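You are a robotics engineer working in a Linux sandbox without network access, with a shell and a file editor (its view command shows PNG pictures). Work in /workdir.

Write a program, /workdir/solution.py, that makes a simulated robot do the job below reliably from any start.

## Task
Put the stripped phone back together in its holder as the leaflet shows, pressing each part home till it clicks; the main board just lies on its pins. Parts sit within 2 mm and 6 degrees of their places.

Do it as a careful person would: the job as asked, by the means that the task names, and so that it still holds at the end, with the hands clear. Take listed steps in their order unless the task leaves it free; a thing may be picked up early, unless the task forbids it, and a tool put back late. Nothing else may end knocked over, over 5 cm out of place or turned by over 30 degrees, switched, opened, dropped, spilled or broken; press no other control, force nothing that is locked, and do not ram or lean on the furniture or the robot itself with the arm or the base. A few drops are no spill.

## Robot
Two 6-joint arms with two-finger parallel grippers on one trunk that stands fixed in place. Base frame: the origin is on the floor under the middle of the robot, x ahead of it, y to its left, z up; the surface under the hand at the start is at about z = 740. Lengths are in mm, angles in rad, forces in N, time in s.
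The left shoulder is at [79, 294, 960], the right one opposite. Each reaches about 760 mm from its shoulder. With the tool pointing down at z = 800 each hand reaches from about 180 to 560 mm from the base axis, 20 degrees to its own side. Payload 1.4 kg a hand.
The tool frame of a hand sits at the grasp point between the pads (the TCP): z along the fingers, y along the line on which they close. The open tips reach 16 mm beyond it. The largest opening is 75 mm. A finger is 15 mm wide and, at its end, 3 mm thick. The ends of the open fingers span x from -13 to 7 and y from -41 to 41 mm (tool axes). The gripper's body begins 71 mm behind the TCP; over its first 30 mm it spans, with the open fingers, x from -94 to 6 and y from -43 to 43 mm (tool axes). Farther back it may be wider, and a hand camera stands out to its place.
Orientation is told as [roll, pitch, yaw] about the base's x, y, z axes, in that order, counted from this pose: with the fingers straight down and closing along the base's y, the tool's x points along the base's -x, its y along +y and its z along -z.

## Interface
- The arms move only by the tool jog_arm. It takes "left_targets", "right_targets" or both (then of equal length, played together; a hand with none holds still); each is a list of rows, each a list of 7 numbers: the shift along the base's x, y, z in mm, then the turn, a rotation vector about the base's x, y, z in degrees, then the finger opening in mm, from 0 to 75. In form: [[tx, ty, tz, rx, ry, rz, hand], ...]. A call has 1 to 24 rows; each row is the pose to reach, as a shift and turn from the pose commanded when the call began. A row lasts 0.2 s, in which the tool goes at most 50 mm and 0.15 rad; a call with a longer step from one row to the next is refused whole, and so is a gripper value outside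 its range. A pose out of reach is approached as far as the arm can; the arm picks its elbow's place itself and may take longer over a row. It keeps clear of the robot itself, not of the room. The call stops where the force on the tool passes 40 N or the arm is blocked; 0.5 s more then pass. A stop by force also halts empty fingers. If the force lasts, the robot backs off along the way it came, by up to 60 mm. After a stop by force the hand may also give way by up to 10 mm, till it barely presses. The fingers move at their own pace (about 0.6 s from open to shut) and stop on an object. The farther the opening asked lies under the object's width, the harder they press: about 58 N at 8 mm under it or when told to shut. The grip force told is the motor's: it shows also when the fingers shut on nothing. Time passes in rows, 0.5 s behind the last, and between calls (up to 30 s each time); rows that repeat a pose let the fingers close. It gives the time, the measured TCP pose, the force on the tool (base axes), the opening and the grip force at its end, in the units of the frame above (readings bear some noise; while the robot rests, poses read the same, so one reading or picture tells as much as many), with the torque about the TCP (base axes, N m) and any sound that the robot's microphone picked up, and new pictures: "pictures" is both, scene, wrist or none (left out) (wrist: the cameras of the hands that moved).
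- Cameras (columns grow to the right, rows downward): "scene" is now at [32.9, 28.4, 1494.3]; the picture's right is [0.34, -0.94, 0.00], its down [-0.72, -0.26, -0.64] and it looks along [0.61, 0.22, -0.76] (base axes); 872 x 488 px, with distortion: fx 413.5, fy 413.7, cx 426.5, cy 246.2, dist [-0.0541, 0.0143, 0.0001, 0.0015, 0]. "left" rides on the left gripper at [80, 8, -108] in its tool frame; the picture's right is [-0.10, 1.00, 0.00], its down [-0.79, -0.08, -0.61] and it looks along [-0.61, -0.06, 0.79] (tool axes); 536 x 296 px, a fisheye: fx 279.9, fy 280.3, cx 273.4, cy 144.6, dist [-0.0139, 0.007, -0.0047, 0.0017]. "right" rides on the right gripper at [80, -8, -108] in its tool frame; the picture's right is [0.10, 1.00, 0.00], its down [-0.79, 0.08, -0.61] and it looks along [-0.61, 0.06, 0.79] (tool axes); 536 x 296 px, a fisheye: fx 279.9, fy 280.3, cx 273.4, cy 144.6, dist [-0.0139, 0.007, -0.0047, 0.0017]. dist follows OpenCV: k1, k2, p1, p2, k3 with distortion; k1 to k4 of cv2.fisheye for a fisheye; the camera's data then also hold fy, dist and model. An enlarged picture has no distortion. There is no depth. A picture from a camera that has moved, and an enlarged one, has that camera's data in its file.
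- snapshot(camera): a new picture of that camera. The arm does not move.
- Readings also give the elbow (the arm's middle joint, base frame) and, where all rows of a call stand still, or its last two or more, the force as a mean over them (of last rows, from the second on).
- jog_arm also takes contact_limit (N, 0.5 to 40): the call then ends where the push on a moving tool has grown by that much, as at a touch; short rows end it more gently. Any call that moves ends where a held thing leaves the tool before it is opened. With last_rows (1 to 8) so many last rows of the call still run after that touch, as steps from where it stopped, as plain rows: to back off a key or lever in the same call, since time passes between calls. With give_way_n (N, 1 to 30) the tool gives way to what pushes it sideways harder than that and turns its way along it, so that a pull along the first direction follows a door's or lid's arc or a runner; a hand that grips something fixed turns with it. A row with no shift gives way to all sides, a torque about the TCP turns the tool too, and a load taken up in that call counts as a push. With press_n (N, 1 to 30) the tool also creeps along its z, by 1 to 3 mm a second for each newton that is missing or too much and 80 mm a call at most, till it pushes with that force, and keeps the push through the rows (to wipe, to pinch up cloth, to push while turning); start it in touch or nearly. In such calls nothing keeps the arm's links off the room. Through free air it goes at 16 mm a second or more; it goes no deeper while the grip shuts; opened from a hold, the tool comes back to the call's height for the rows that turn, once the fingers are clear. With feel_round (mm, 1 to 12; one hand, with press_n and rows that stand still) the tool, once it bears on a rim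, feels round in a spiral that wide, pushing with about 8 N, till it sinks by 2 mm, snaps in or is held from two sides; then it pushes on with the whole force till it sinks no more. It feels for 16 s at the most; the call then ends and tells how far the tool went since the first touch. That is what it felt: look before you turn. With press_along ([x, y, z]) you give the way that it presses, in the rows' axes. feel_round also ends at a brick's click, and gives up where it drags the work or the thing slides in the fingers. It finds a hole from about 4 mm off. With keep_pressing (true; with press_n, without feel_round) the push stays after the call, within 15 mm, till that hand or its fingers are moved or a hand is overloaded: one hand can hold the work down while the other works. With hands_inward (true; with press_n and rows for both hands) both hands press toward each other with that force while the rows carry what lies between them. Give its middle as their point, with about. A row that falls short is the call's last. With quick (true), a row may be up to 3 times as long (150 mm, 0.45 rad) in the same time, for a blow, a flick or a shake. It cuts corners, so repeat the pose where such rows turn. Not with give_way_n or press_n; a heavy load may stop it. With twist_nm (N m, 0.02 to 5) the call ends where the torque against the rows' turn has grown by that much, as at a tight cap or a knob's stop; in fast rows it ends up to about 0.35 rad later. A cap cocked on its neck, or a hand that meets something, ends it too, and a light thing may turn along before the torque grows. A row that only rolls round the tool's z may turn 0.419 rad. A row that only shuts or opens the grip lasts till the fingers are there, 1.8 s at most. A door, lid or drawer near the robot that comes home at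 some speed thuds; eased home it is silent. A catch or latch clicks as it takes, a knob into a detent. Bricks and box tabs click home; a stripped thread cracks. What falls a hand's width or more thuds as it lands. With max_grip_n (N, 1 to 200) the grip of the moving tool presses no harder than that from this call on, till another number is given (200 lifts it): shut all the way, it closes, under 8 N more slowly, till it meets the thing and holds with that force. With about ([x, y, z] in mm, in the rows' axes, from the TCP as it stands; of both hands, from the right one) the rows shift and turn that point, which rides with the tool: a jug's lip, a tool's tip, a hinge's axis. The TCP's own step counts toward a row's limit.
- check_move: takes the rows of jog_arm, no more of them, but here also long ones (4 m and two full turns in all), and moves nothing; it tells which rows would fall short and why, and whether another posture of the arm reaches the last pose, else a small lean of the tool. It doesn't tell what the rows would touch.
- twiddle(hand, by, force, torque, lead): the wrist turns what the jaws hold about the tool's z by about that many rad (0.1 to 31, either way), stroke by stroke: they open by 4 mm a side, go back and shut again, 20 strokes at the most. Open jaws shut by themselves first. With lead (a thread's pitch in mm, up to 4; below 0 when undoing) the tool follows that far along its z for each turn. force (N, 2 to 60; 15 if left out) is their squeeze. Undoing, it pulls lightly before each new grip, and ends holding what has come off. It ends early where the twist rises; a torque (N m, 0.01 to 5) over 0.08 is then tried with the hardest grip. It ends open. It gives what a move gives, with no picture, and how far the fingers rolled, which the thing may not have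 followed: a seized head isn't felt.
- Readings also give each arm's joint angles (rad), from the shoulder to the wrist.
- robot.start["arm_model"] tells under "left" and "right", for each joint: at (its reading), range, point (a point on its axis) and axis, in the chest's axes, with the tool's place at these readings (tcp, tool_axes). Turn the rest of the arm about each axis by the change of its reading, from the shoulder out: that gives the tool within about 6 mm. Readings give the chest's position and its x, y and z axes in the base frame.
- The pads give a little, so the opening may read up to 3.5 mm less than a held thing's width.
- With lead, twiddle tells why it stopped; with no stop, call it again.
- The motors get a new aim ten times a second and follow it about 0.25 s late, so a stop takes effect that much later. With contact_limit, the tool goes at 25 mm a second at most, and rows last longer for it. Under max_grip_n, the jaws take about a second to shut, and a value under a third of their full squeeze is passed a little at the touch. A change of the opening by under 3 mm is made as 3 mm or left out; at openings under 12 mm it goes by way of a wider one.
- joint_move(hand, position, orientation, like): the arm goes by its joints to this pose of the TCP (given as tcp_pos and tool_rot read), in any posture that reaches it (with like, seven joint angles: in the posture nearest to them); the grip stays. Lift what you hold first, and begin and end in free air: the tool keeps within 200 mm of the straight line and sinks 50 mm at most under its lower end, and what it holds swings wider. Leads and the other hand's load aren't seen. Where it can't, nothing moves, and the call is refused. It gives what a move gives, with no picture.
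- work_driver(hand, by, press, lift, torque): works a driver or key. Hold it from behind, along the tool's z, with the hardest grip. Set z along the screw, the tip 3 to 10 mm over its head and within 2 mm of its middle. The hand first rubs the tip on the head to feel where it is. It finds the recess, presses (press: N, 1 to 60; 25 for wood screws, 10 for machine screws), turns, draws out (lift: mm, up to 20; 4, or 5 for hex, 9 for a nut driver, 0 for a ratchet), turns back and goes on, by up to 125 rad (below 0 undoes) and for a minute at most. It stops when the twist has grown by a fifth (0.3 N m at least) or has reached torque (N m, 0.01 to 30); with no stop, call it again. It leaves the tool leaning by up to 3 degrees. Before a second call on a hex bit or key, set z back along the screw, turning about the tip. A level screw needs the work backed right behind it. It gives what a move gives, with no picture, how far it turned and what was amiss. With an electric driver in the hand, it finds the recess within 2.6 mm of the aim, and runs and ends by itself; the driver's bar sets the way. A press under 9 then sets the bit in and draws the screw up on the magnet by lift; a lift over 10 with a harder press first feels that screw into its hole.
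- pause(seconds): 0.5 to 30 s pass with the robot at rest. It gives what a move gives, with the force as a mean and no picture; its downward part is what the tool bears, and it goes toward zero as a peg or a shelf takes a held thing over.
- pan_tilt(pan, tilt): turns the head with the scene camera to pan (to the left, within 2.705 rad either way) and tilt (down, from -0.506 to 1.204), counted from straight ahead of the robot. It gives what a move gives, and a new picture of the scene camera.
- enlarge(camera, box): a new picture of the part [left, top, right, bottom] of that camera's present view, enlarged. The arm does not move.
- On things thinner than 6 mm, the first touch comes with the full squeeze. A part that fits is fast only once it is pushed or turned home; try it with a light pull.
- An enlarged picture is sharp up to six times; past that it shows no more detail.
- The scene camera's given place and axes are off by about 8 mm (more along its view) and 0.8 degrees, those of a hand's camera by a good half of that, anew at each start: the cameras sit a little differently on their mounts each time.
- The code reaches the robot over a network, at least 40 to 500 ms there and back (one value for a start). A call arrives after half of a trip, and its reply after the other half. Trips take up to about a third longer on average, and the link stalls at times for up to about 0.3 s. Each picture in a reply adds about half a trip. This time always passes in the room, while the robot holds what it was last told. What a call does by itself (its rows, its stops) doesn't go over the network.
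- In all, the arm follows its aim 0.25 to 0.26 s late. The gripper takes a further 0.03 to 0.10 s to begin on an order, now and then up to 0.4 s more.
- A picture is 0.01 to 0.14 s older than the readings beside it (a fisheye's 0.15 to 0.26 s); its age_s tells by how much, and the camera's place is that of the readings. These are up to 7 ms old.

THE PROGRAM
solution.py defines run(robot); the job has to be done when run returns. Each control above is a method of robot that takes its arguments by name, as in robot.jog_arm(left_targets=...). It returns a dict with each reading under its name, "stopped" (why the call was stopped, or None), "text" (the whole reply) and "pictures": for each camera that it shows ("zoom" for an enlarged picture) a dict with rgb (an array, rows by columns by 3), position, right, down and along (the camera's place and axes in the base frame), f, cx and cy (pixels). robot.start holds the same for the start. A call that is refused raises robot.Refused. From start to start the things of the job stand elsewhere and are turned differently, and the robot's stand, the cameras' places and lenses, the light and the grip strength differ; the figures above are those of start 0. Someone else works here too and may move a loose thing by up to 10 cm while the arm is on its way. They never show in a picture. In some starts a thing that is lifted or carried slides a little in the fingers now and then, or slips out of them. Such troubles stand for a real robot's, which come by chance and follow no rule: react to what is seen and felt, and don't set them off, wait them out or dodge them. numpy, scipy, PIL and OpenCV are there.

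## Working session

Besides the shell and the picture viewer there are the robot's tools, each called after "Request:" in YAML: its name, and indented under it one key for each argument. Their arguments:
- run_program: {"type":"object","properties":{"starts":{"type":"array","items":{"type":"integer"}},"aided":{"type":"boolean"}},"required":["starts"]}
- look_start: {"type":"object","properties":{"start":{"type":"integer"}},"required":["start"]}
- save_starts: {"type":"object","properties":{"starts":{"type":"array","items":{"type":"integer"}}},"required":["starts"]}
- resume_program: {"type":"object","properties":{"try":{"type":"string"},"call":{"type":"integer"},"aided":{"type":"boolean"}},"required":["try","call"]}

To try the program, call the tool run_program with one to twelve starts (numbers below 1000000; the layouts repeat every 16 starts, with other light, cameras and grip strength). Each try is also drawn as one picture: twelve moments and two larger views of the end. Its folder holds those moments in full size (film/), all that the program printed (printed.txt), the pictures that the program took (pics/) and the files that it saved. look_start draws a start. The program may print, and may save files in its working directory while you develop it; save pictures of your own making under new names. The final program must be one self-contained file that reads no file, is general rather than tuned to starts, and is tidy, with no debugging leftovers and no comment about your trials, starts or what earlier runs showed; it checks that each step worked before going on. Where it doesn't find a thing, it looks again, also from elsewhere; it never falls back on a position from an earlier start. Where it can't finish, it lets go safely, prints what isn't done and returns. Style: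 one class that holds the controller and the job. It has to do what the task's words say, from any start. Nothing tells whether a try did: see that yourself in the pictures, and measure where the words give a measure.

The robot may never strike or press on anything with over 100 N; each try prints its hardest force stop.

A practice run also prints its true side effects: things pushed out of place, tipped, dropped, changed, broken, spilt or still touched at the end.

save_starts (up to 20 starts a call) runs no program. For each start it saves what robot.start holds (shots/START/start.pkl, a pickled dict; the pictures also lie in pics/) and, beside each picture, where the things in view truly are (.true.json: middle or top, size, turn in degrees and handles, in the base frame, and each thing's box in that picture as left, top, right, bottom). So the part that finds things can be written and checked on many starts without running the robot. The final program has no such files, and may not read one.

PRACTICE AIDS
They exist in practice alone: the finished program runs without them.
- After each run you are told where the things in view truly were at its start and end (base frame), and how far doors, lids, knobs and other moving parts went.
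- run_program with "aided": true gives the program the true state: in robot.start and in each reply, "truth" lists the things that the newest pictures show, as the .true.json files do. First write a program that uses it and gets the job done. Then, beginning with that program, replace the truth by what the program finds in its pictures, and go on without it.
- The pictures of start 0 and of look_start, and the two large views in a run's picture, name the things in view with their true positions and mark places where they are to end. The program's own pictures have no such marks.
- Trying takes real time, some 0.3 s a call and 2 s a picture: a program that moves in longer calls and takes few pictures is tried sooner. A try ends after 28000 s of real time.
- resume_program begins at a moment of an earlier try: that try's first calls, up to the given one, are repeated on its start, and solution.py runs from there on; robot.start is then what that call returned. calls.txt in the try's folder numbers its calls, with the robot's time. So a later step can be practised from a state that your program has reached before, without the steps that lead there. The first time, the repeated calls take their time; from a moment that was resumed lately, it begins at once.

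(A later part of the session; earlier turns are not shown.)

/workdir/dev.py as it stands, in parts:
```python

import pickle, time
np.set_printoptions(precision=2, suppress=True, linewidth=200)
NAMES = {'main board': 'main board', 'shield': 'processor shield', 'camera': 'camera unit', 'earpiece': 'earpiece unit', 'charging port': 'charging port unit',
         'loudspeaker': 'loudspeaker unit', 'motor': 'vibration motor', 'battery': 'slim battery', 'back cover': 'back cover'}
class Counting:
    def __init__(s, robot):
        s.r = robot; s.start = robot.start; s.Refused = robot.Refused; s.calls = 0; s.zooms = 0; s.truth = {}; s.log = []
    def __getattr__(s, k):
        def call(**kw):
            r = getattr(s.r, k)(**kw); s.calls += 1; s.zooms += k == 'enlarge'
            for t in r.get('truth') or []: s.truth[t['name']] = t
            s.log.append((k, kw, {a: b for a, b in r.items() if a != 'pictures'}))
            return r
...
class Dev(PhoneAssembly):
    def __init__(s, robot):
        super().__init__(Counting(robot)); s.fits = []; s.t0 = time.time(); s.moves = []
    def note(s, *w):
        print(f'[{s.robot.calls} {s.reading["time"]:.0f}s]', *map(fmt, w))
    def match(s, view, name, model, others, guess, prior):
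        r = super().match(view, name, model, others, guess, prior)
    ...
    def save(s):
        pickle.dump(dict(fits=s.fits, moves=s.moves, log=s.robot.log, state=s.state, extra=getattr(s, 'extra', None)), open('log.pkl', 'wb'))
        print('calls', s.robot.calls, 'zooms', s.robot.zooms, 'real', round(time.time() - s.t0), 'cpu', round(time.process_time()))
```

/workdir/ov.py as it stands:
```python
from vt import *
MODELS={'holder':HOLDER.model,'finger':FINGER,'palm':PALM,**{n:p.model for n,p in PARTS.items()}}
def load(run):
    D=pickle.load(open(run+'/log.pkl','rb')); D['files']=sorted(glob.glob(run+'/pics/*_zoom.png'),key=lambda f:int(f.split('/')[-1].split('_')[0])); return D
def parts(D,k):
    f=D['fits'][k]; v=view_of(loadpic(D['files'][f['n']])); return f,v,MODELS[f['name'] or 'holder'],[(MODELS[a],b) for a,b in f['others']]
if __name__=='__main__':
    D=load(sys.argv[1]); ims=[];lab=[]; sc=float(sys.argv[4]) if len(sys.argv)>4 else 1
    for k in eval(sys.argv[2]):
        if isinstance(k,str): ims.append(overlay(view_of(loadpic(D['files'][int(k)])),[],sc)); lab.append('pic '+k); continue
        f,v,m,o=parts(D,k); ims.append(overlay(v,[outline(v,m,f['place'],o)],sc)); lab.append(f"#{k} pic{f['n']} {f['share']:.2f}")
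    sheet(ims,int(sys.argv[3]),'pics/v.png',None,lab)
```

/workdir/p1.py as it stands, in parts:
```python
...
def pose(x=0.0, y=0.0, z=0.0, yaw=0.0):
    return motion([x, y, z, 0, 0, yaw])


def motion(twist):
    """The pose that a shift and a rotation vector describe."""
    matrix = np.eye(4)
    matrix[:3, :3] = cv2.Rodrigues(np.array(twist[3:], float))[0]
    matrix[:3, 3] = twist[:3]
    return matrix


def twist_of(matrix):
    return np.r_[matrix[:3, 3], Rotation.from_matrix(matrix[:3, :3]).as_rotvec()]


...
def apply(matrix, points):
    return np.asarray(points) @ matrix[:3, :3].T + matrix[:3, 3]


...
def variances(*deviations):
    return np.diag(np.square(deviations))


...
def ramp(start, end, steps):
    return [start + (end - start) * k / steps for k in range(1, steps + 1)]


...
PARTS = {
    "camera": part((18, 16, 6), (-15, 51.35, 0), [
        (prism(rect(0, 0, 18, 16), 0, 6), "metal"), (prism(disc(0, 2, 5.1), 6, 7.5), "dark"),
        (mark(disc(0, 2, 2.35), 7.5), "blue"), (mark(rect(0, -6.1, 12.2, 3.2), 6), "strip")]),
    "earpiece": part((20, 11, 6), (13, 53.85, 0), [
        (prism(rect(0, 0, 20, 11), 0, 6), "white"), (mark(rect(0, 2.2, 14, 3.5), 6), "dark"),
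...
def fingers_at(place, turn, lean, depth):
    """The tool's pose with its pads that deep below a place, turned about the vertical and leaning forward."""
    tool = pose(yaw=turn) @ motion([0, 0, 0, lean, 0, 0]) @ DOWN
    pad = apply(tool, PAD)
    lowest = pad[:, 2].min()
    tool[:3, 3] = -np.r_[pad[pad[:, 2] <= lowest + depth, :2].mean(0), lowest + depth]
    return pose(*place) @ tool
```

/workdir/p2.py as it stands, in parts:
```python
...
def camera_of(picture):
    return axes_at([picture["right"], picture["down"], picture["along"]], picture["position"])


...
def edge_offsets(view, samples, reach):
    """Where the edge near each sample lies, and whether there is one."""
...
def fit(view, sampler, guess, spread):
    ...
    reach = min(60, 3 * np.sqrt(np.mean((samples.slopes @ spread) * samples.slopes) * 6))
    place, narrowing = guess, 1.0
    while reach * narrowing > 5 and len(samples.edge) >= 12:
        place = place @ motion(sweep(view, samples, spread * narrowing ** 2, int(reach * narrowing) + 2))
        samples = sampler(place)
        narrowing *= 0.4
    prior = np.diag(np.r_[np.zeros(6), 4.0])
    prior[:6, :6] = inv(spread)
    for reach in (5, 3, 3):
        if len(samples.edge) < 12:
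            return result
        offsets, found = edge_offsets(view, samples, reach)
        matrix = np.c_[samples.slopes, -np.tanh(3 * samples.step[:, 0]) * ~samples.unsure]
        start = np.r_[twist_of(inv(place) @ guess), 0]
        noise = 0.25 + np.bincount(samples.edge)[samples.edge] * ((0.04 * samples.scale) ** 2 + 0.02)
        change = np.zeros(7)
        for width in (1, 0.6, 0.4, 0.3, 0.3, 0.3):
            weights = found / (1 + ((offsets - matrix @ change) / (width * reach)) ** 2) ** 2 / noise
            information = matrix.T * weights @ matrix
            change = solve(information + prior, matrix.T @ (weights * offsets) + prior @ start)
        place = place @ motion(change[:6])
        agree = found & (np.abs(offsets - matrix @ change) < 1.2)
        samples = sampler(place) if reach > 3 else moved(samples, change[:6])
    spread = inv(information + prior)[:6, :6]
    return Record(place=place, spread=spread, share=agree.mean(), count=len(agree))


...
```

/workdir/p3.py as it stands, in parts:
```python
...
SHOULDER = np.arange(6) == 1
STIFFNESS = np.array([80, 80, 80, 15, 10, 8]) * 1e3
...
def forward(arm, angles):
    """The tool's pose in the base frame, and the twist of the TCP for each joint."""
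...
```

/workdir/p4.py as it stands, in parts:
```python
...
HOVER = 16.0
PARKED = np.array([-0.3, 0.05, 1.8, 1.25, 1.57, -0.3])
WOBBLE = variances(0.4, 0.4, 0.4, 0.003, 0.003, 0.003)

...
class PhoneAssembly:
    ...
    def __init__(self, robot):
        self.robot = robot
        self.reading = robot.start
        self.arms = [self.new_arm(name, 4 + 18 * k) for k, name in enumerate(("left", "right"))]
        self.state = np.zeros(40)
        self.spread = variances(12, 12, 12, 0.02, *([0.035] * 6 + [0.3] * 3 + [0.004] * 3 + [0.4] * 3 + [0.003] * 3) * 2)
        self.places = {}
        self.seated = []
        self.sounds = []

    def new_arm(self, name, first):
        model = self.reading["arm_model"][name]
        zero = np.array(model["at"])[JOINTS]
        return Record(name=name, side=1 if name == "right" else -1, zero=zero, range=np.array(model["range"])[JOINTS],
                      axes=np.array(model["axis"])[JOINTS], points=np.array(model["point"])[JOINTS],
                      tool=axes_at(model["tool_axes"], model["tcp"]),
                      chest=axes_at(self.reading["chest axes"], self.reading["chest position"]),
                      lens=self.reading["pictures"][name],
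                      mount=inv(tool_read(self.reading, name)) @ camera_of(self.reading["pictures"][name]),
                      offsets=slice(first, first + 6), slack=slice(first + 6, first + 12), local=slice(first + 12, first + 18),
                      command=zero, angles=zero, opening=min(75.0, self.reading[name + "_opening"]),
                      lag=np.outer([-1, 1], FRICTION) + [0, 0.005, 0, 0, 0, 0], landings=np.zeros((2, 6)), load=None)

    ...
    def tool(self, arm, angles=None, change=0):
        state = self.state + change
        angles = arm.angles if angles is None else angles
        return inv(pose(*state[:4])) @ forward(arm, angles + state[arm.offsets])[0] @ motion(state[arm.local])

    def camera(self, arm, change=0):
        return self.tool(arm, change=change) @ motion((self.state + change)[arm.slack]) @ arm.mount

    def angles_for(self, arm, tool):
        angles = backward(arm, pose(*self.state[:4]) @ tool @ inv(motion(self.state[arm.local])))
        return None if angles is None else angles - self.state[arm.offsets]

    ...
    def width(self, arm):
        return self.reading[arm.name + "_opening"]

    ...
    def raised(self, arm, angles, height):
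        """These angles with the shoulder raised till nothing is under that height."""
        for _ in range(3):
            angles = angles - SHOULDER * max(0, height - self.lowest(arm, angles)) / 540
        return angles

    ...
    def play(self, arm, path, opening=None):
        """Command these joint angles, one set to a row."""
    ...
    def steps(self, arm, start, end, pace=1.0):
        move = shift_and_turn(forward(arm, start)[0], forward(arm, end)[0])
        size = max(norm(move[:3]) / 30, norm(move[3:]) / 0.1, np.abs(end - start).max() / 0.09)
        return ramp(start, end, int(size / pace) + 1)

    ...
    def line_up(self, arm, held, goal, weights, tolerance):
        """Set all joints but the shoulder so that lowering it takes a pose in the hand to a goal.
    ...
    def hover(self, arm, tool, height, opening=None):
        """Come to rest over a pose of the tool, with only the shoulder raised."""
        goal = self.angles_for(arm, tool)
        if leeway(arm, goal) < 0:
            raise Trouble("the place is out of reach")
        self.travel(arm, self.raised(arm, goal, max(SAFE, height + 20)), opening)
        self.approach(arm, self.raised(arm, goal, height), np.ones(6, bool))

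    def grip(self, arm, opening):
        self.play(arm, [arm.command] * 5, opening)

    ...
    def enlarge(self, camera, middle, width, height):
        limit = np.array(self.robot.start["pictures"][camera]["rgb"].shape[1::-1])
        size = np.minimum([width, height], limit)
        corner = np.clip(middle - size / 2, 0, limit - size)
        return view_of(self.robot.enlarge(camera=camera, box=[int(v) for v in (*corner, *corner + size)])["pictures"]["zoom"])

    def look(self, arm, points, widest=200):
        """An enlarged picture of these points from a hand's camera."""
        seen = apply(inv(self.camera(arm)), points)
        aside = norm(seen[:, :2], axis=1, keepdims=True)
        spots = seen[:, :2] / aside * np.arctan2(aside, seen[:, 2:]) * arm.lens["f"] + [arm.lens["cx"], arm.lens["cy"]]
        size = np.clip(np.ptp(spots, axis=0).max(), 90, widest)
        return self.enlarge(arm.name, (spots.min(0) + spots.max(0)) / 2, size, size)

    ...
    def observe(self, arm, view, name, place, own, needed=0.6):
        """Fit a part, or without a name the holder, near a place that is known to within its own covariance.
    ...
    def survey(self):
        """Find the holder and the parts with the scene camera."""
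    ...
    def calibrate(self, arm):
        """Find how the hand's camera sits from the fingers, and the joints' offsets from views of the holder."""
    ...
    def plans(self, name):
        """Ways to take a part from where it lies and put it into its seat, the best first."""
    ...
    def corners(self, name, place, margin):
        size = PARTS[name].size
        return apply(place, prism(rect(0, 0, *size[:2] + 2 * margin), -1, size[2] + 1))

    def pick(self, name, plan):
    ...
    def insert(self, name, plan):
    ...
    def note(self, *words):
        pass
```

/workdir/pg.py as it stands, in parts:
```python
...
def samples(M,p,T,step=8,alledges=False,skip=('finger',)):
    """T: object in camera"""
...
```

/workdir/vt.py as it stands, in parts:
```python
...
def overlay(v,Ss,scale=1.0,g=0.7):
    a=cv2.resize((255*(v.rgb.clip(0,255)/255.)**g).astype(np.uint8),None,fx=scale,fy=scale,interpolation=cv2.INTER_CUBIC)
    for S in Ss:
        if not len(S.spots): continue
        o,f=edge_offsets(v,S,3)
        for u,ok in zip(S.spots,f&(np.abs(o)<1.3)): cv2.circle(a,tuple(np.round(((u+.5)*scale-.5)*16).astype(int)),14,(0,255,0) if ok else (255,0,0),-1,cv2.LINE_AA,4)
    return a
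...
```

View /workdir/pics/v.png

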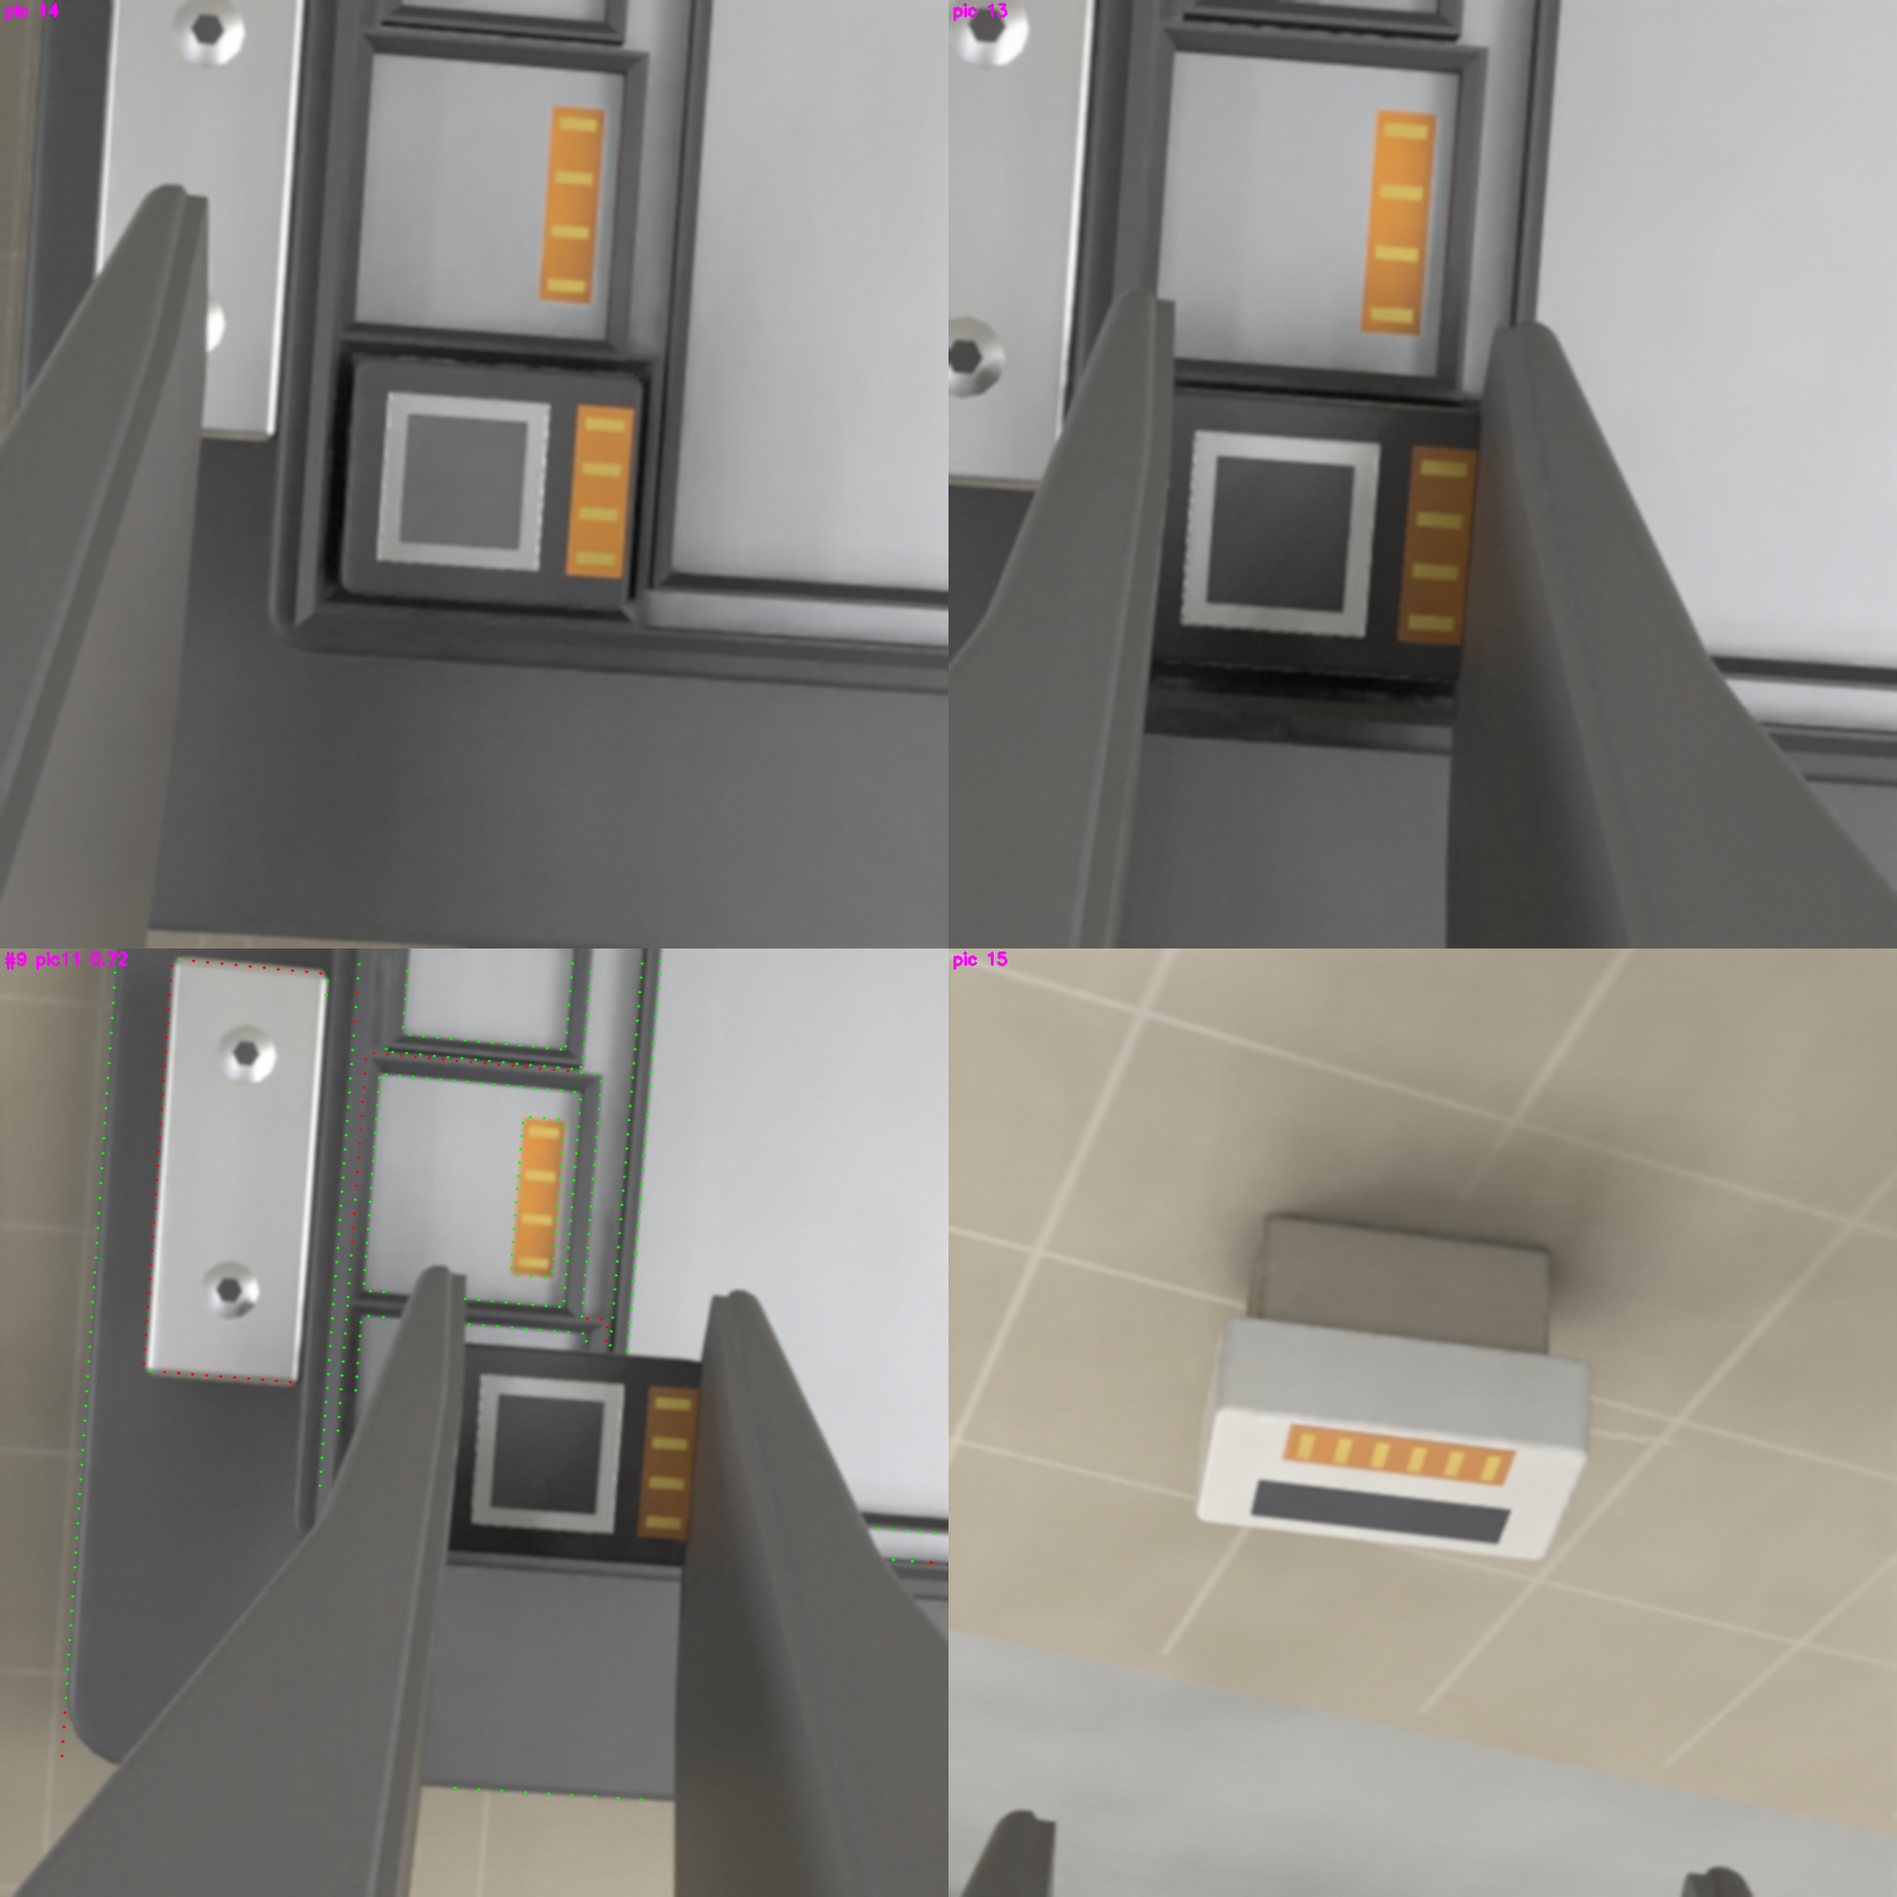

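```bash
cd /workdir && python3 - <<'E'
s=open('p4.py').read()
s=s.replace('''        return inv(pose(*state[:4])) @ forward(arm, angles + state[arm.offsets])[0] @ motion(state[arm.local])
''','''        flange = forward(arm, angles + state[arm.offsets])[0]
        return inv(pose(*state[:4])) @ flange @ motion(state[arm.slack] + state[arm.local])
''')
s=s.replace("return self.tool(arm, change=change) @ motion((self.state + change)[arm.slack]) @ arm.mount","return self.tool(arm, change=change) @ arm.mount")
s=s.replace("tool @ inv(motion(self.state[arm.local])))","tool @ inv(motion(self.state[arm.slack] + self.state[arm.local])))")
s=s.replace("[0.3] * 3 + [0.004] * 3 + [0.4] * 3 + [0.003] * 3","[0.8] * 3 + [0.006] * 3 + [0.7] * 3 + [0.004] * 3")
s=s.replace("WOBBLE = variances(0.4, 0.4, 0.4, 0.003, 0.003, 0.003)","WOBBLE = variances(0.7, 0.7, 0.7, 0.004, 0.004, 0.004)")
s=s.replace("size = max(norm(move[:3]) / 30, norm(move[3:]) / 0.1, np.abs(end - start).max() / 0.09)","size = max(norm(move[:3]) / 40, norm(move[3:]) / 0.125, np.abs(end - start).max() / 0.125)")
open('p4.py','w').write(s)
s=open('p2.py').read()
s=s.replace('''    for reach in (5, 3, 3):
        if len(samples.edge) < 12:
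            return result
''','''    unit = max(1, 0.18 * np.median(samples.scale)) if len(samples.edge) else 1
    for stage, reach in enumerate(np.rint(unit * np.array([4.5, 3, 3]))):
        if len(samples.edge) < 12:
            return result
''')
s=s.replace("(np.abs(offsets - matrix @ change) < 1.2)","(np.abs(offsets - matrix @ change) < 1.2 * unit)").replace("if reach > 3 else moved","if stage == 0 else moved")
open('p2.py','w').write(s)
s=open('vt.py').read()
s=s.replace("o,f=edge_offsets(v,S,3)","un=max(1,.18*np.median(S.scale)); o,f=edge_offsets(v,S,round(3*un)); o/=un")
open('vt.py','w').write(s)
s=open('dev.py').read()
s=s.replace("r = getattr(s.r, k)(**kw); s.calls += 1;","t = time.time(); r = getattr(s.r, k)(**kw); s.real.append(time.time() - t); s.calls += 1;").replace("s.log = []","s.log = []; s.real = []")
s=s.replace('''        super().__init__(Counting(robot)); s.fits = []; s.t0 = time.time(); s.moves = []
''','''        s.fits = []; s.t0 = time.time(); s.moves = []; s.cks = {}; s.extra = []
        if CHECKPOINT:
            s.__dict__.update(pickle.loads(base64.b64decode(CHECKPOINT))); s.robot = Counting(robot); s.robot.calls = s.call0
        else: super().__init__(Counting(robot))
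    def keep(s):
        d = {k: v for k, v in s.__dict__.items() if k not in ('robot', 'fits', 't0', 'moves', 'cks', 'extra')}
        d['reading'] = {k: v for k, v in s.reading.items() if k != 'pictures'}; d['call0'] = s.robot.calls
        s.cks[s.robot.calls] = pickle.dumps(d)
    def true(s, name):
        t = s.robot.truth.get(NAMES[name]); return t and (t['centre'], t['yaw'], t.get('tilt'), t['foot_top_z'])
''')
s=s.replace("    def note(s, *w):\n","    def note(s, *w):\n        s.keep()\n").replace("import pickle, time","import pickle, time, base64\nCHECKPOINT = ''")
s=s.replace("extra=getattr(s, 'extra', None))","extra=s.extra, cks=s.cks, real=s.robot.real)")
open('dev.py','w').write(s)
s=open('p4.py').read()
s=s.replace('''                      lens=self.reading["pictures"][name],
''','''                      lens=Record(f=picture["f"], centre=np.array([picture["cx"], picture["cy"]])),
''').replace('''camera_of(self.reading["pictures"][name]),''','''camera_of(picture),''').replace('''        model = self.reading["arm_model"][name]
''','''        model, picture = self.reading["arm_model"][name], self.reading["pictures"][name]
''').replace('''* arm.lens["f"] + [arm.lens["cx"], arm.lens["cy"]]''','''* arm.lens.f + arm.lens.centre''')
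s=s.replace('''limit = np.array(self.robot.start["pictures"][camera]["rgb"].shape[1::-1])''','''limit = self.frames[camera]''')
s=s.replace('''        self.state = np.zeros(40)
''','''        self.frames = {name: np.array(picture["rgb"].shape[1::-1]) for name, picture in robot.start["pictures"].items()}
        self.state = np.zeros(40)
''')
open('p4.py','w').write(s)
E
cat > mk.sh <<'E'
#!/bin/sh
# mk.sh [experiment [run call]]: build solution.py; without argument the final program
if [ -n "$1" ]; then cat p1.py p2.py p3.py p4.py dev.py $1 > solution.py; else cat p1.py p2.py p3.py p4.py p5.py > solution.py; fi
if [ -n "$2" ]; then python3 -c "
import pickle,base64
c=pickle.load(open('runs/$2/log.pkl','rb'))['cks'][$3]
s=open('solution.py').read().replace(\"CHECKPOINT = ''\",'CHECKPOINT = '+repr(base64.b64encode(c).decode())); open('solution.py','w').write(s)"; fi
python3 -c "import solution"
E
cat > x1.py <<'E'
class X(Dev):
    def rec(s, arm, name, tag, held):
        s.extra.append((name, tag, arm.name, arm.command.copy(), arm.angles.copy(), forward(arm, arm.angles)[1], s.reading.get(arm.name + '_mean force'), s.reading[arm.name + '_torque']))
        s.note(tag, twist_of(inv(PARTS[name].seat) @ s.tool(arm) @ held), 'F', s.reading.get(arm.name + '_mean force'), ((arm.command - arm.angles) * 1e3).round().astype(int).tolist(), s.width(arm))
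    def ramp_force(s, arm, name, held, forces):
        J = forward(arm, arm.angles)[1]; base = arm.command.copy()
        tip = apply(s.tool(arm) @ held, [0, 0, 4]); T = pose(*s.state[:4]); r = T[:3, :3] @ (tip - s.tool(arm)[:3, 3])
        tau = J.T @ np.r_[0, 0, -1, np.cross(r, [0, 0, -1])]
        for F in forces:
            aim = base + tau * F / STIFFNESS
            s.play(arm, ramp(arm.command, aim, 2) + [aim] * 3); s.rec(arm, name, f'F{F}', held)
            if 'click' in s.reading['text']: break
        s.look(arm, s.corners(name, PARTS[name].seat, 10)); s.note('true', s.true(name))
        s.play(arm, ramp(arm.command, base - SHOULDER * .02, 4) + [base - SHOULDER * .02] * 2); s.rec(arm, name, 'relaxed', held)
    def inspect(s, arm, name):
        item = PARTS[name]
        v = s.look(arm, s.corners(name, item.seat, 14))
        s.observe(arm, v, None, np.eye(4), 1e-6 * np.eye(6))
        r = s.observe(arm, v, name, item.seat @ pose(z=1), variances(.6, .6, 1.5, .07, .07, .03)); s.note('true', s.true(name))
    def sink(s, arm, name, shoulder):
        item = PARTS[name]; held = arm.load.place
        s.rec(arm, name, 'hover', held)
        aim = arm.command.copy(); aim[1] = shoulder + arm.lag[1, 1] + (item.mouth + 5) / 540
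        s.play(arm, ramp(arm.command, aim, 8) + [aim] * 2); s.rec(arm, name, 'down', held)
        s.look(arm, s.corners(name, item.seat, 10)); s.note('true', s.true(name))
        s.grip(arm, arm.opening + 9); s.rec(arm, name, 'open', held)
        arm.load = None; s.places[name] = item.seat
        up = s.raised(arm, arm.command, 30); s.play(arm, ramp(arm.command, up, 4) + [up] * 2, None)
        s.grip(arm, 40); s.inspect(arm, name)
    def press(s, name, plan):
        arm, item = plan.arm, PARTS[name]
        touch = fingers_at((0, 0, item.size[2]), plan.turn, plan.lean, 0.01); held = inv(touch)
        s.hover(arm, item.seat @ pose(z=2) @ touch, HOVER, max(0, plan.width - 11))
        error, shoulder, tries = s.line_up(arm, held, item.seat @ pose(z=2), [1, 1, 0, 5, 5, 3], 0.8)
        aim = arm.command.copy(); aim[1] = shoulder + arm.lag[1, 1] + 5 / 540
        s.play(arm, ramp(arm.command, aim, 8) + [aim] * 2); s.rec(arm, name, 'down', held)
        s.ramp_force(arm, name, held, (5, 10, 15, 20, 26))
        up = s.raised(arm, arm.command, 30); s.play(arm, ramp(arm.command, up, 4) + [up] * 2, None)
        s.grip(arm, 40); s.inspect(arm, name)

def run(robot):
    job = X(robot)
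    try:
        if not CHECKPOINT:
            job.survey()
            for arm in job.arms:
                job.calibrate(arm); job.note('state', job.state[:4], (job.state[arm.offsets] * 1e3).round(0).tolist(), job.state[arm.slack])
        for name in ['earpiece', 'loudspeaker']:
            P = job.plans(name)
            for p in P[:1]: job.note(name, p.arm.name, p.turn, np.degrees(p.lean), p.cost, p.room, p.clear)
            job.pick(name, P[0]); job.insert(name, P[0]); job.press(name, P[0])
    except Trouble as e: print(e)
    finally:
        job.save()
E
./mk.sh x1.py
```

```text
(no output)
```

Request:
run_program:
  starts: [0]
  aided: true

```text
start 0: the program ran to its end; ended at 94 s after 37 calls; force stops 0; side effects: rp ear is still touched; picture: runs/011_start0/film.png
truly, at the start (base frame, mm): main board middle [464.0, 155.0, 756.0], turned -80.0 degrees; processor shield middle [535.0, 80.0, 756.0], turned -58.0 degrees; camera unit middle [595.0, 80.0, 758.0], turned -108.0 degrees; earpiece unit middle [600.0, -130.0, 757.0], turned -78.0 degrees; charging port unit middle [540.0, -133.0, 757.0], turned -160.0 degrees; loudspeaker unit middle [480.0, -130.0, 757.0], turned -65.0 degrees; vibration motor middle [475.0, 80.0, 757.0], turned -90.0 degrees; slim battery middle [560.0, -210.0, 757.0], turned -106.0 degrees; back cover middle [578.0, 165.0, 751.0], turned -90.0 degrees; clamped phone frame middle [530.0, -25.0, 765.0], turned -90.0 degrees; beige job board middle [530.0, -25.0, 748.0], turned -90.0 degrees
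truly, at the end (base frame, mm): main board middle [464.0, 155.0, 756.0], turned -80.0 degrees; processor shield middle [535.0, 80.0, 756.0], turned -58.0 degrees; camera unit middle [595.0, 80.0, 758.0], turned -108.0 degrees; earpiece unit middle [586.0, -37.0, 796.0], turned -90.0 degrees; charging port unit middle [540.0, -133.0, 757.0], turned -160.0 degrees; loudspeaker unit middle [480.0, -130.0, 757.0], turned -65.0 degrees; vibration motor middle [475.0, 80.0, 757.0], turned -90.0 degrees; slim battery middle [560.0, -210.0, 757.0], turned -106.0 degrees; back cover middle [578.0, 165.0, 751.0], turned -90.0 degrees; clamped phone frame middle [530.0, -25.0, 765.0], turned -90.0 degrees; beige job board middle [530.0, -25.0, 748.0], turned -90.0 degrees; rugged phone leaflet middle [797.0, -45.0, 873.0], turned -84.0 degrees
[4 4s] fit#0 None 0.85 359 [ -0.27 -14.67  17.01   0.96   0.09  -1.6 ] sd [0.05 0.74 1.06]
[8 25s] fit#1 None 0.93 452 [  0.52   3.93 -12.24  -0.66  -0.82  -0.76] sd [0.02 0.03 0.12]
[10 30s] fit#2 None 0.74 510 [-1.79  3.48  1.24 -0.24  0.9  -0.3 ] sd [0.04 0.09 0.11]
[12 33s] fit#3 None 0.88 413 [-0.83 -0.7   1.47 -0.03  0.67  0.22] sd [0.02 0.11 0.09]
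[12 33s] state [535.54 -31.01 784.33  -1.59] [9.0, -10.0, -17.0, -3.0, 10.0, 44.0] [ 0.9  -0.31  0.08  0.03 -0.22 -0.03]
[18 45s] fit#4 None 0.93 489 [-0.47  1.97 -8.68  0.25  0.6   0.48] sd [0.03 0.02 0.11]
[20 50s] fit#5 None 0.83 479 [-1.34  2.17  3.17  0.35 -0.06  0.12] sd [0.04 0.06 0.08]
[22 52s] fit#6 None 0.85 479 [-1.2   0.97  1.13  0.02 -0.02 -0.17] sd [0.03 0.09 0.07]
[22 52s] state [534.22 -34.39 780.19  -1.59] [-23.0, -12.0, 12.0, 4.0, 2.0, 1.0] [ 1.11  0.54 -0.23  0.01 -0.26 -0.07]
[22 52s] earpiece right 0.00 30.00 0.79 0.25 0.83
[25 60s] fit#7 earpiece 0.74 193 [-0.23  1.03 -2.57 -0.08 -0.04  4.22] sd [0.03 0.24 0.16]
[27 66s] pick 0.54 1 [-0.23 -1.11 -1.17 -0.05 -0.93  0.12]
[28 69s] pick 0.54 1 [ 0.01  0.14  2.6   0.35 -0.93  0.17]
[29 73s] pick 0.54 1 [ 0.18 -2.18 -4.54 -0.45 -0.99  0.1 ]
[30 76s] pick 0.54 1 [ 0.25  0.31  1.92  0.35 -0.93  0.  ]
[31 80s] pick 0.54 1 [-0.08  0.17  2.61  0.35 -0.93  0.  ]
[32 83s] pick 0.54 1 [ 0.61 -1.5  -2.51 -0.16 -0.94  0.01]
[33 86s] pick 0.54 1 [-0.05 -0.17  0.77  0.18 -0.93  0.12]
[34 88s] gripped [ 0.16 -0.11  0.67  0.18 -0.93  0.12] 18.90 17.90
[37 94s] fit#8 earpiece 0.39 173 [-0.06  0.52  0.54 -0.5  -0.16  0.02] sd [0.06 0.46 0.23]
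the earpiece is not in the fingers
calls 37 zooms 11 real 140 cpu 21
```

```bash
cd /workdir; cat runs/011_start0/printed.txt
```

```text
[4 4s] fit#0 None 0.85 359 [ -0.27 -14.67  17.01   0.96   0.09  -1.6 ] sd [0.05 0.74 1.06]
[8 25s] fit#1 None 0.93 452 [  0.52   3.93 -12.24  -0.66  -0.82  -0.76] sd [0.02 0.03 0.12]
[10 30s] fit#2 None 0.74 510 [-1.79  3.48  1.24 -0.24  0.9  -0.3 ] sd [0.04 0.09 0.11]
[12 33s] fit#3 None 0.88 413 [-0.83 -0.7   1.47 -0.03  0.67  0.22] sd [0.02 0.11 0.09]
[12 33s] state [535.54 -31.01 784.33  -1.59] [9.0, -10.0, -17.0, -3.0, 10.0, 44.0] [ 0.9  -0.31  0.08  0.03 -0.22 -0.03]
[18 45s] fit#4 None 0.93 489 [-0.47  1.97 -8.68  0.25  0.6   0.48] sd [0.03 0.02 0.11]
[20 50s] fit#5 None 0.83 479 [-1.34  2.17  3.17  0.35 -0.06  0.12] sd [0.04 0.06 0.08]
[22 52s] fit#6 None 0.85 479 [-1.2   0.97  1.13  0.02 -0.02 -0.17] sd [0.03 0.09 0.07]
[22 52s] state [534.22 -34.39 780.19  -1.59] [-23.0, -12.0, 12.0, 4.0, 2.0, 1.0] [ 1.11  0.54 -0.23  0.01 -0.26 -0.07]
[22 52s] earpiece right 0.00 30.00 0.79 0.25 0.83
[25 60s] fit#7 earpiece 0.74 193 [-0.23  1.03 -2.57 -0.08 -0.04  4.22] sd [0.03 0.24 0.16]
[27 66s] pick 0.54 1 [-0.23 -1.11 -1.17 -0.05 -0.93  0.12]
[28 69s] pick 0.54 1 [ 0.01  0.14  2.6   0.35 -0.93  0.17]
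[29 73s] pick 0.54 1 [ 0.18 -2.18 -4.54 -0.45 -0.99  0.1 ]
[30 76s] pick 0.54 1 [ 0.25  0.31  1.92  0.35 -0.93  0.  ]
[31 80s] pick 0.54 1 [-0.08  0.17  2.61  0.35 -0.93  0.  ]
[32 83s] pick 0.54 1 [ 0.61 -1.5  -2.51 -0.16 -0.94  0.01]
[33 86s] pick 0.54 1 [-0.05 -0.17  0.77  0.18 -0.93  0.12]
[34 88s] gripped [ 0.16 -0.11  0.67  0.18 -0.93  0.12] 18.90 17.90
[37 94s] fit#8 earpiece 0.39 173 [-0.06  0.52  0.54 -0.5  -0.16  0.02] sd [0.06 0.46 0.23]
the earpiece is not in the fingers
calls 37 zooms 11 real 140 cpu 21
```

```bash
cd /workdir && python3 ov.py runs/011_start0 "[7,8]" 2 1.8; python3 - <<'E'
import pickle,numpy as np
np.set_printoptions(precision=1,suppress=True,linewidth=200)
D=pickle.load(open('runs/011_start0/log.pkl','rb'))
t=0
for (k,kw,r),rt in zip(D['log'],D['real']):
    n=len(list(kw.values())[0]) if k=='jog_arm' else 0
    print(k[:3],n,round(rt,1),end='; ')
print()
for m in D['moves']: print(m[2].astype(int),(m[4]-m[1])*1e3,m[5][1]*1e3)
E
```

```text
jog 8 2.2; jog 4 1.4; pan 0 3.6; enl 0 3.8; jog 14 12.2; enl 0 3.3; jog 6 1.6; enl 0 2.2; jog 17 3.8; enl 0 3.0; jog 7 2.7; enl 0 2.0; jog 24 4.4; jog 1 1.8; jog 13 2.9; enl 0 2.1; jog 7 1.6; enl 0 2.9; jog 17 4.4; enl 0 2.9; jog 7 2.2; enl 0 1.8; jog 7 2.6; jog 14 4.2; enl 0 2.0; jog 10 2.5; jog 14 3.5; jog 14 2.5; jog 14 3.5; jog 14 2.5; jog 14 4.1; jog 14 2.5; jog 14 3.6; jog 5 1.8; jog 7 3.8; jog 14 4.5; enl 0 2.7; 
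[1 1 1 1 1 1] [-2.4 -6.4  3.9 -5.2  0.7 -1.4] [ 6.7 29.6  9.2 14.7 12.  10. ]
[0 0 0 1 1 1] [  0.5 -44.9   2.8   0.4   0.8  -3.4] [ 6.7 29.6  9.2 14.6 12.  11.4]
[0 1 0 0 0 0] [ 0.7  1.7 -0.9  1.4  0.8  0.4] [ 6.7 28.9  9.2 14.6 12.  11.4]
[0 1 0 0 0 0] [-0.6 -6.1  1.5 -0.8 -0.2 -1.7] [ 6.7 30.7  9.2 14.6 12.  11.4]
[0 1 0 0 0 0] [ 0.1  9.1 -4.5  3.4  0.3  1.7] [ 6.7 28.6  9.2 14.6 12.  11.4]
[0 1 0 0 0 0] [-0.4 -4.3  3.6 -4.1  1.1  0.7] [ 6.7 29.5  9.2 14.6 12.  11.4]
[0 1 0 0 0 0] [ 0.7 -5.9  0.2  1.5  0.3  0.6] [ 6.7 30.7  9.2 14.6 12.  11.4]
[0 1 0 0 0 0] [-1.3  3.5  0.  -0.6 -1.5 -0.6] [ 6.7 30.   9.2 14.6 12.  11.4]
[0 1 0 0 0 0] [ 1.  -1.7 -1.8  0.9  0.1 -1.2] [ 6.7 30.3  9.2 14.6 12.  11.4]
[1 1 1 1 1 1] [-0.7 -9.1 17.9 -5.7 -1.2  2.2] [ 7.  34.1  1.8 16.9 12.  10.5]
```

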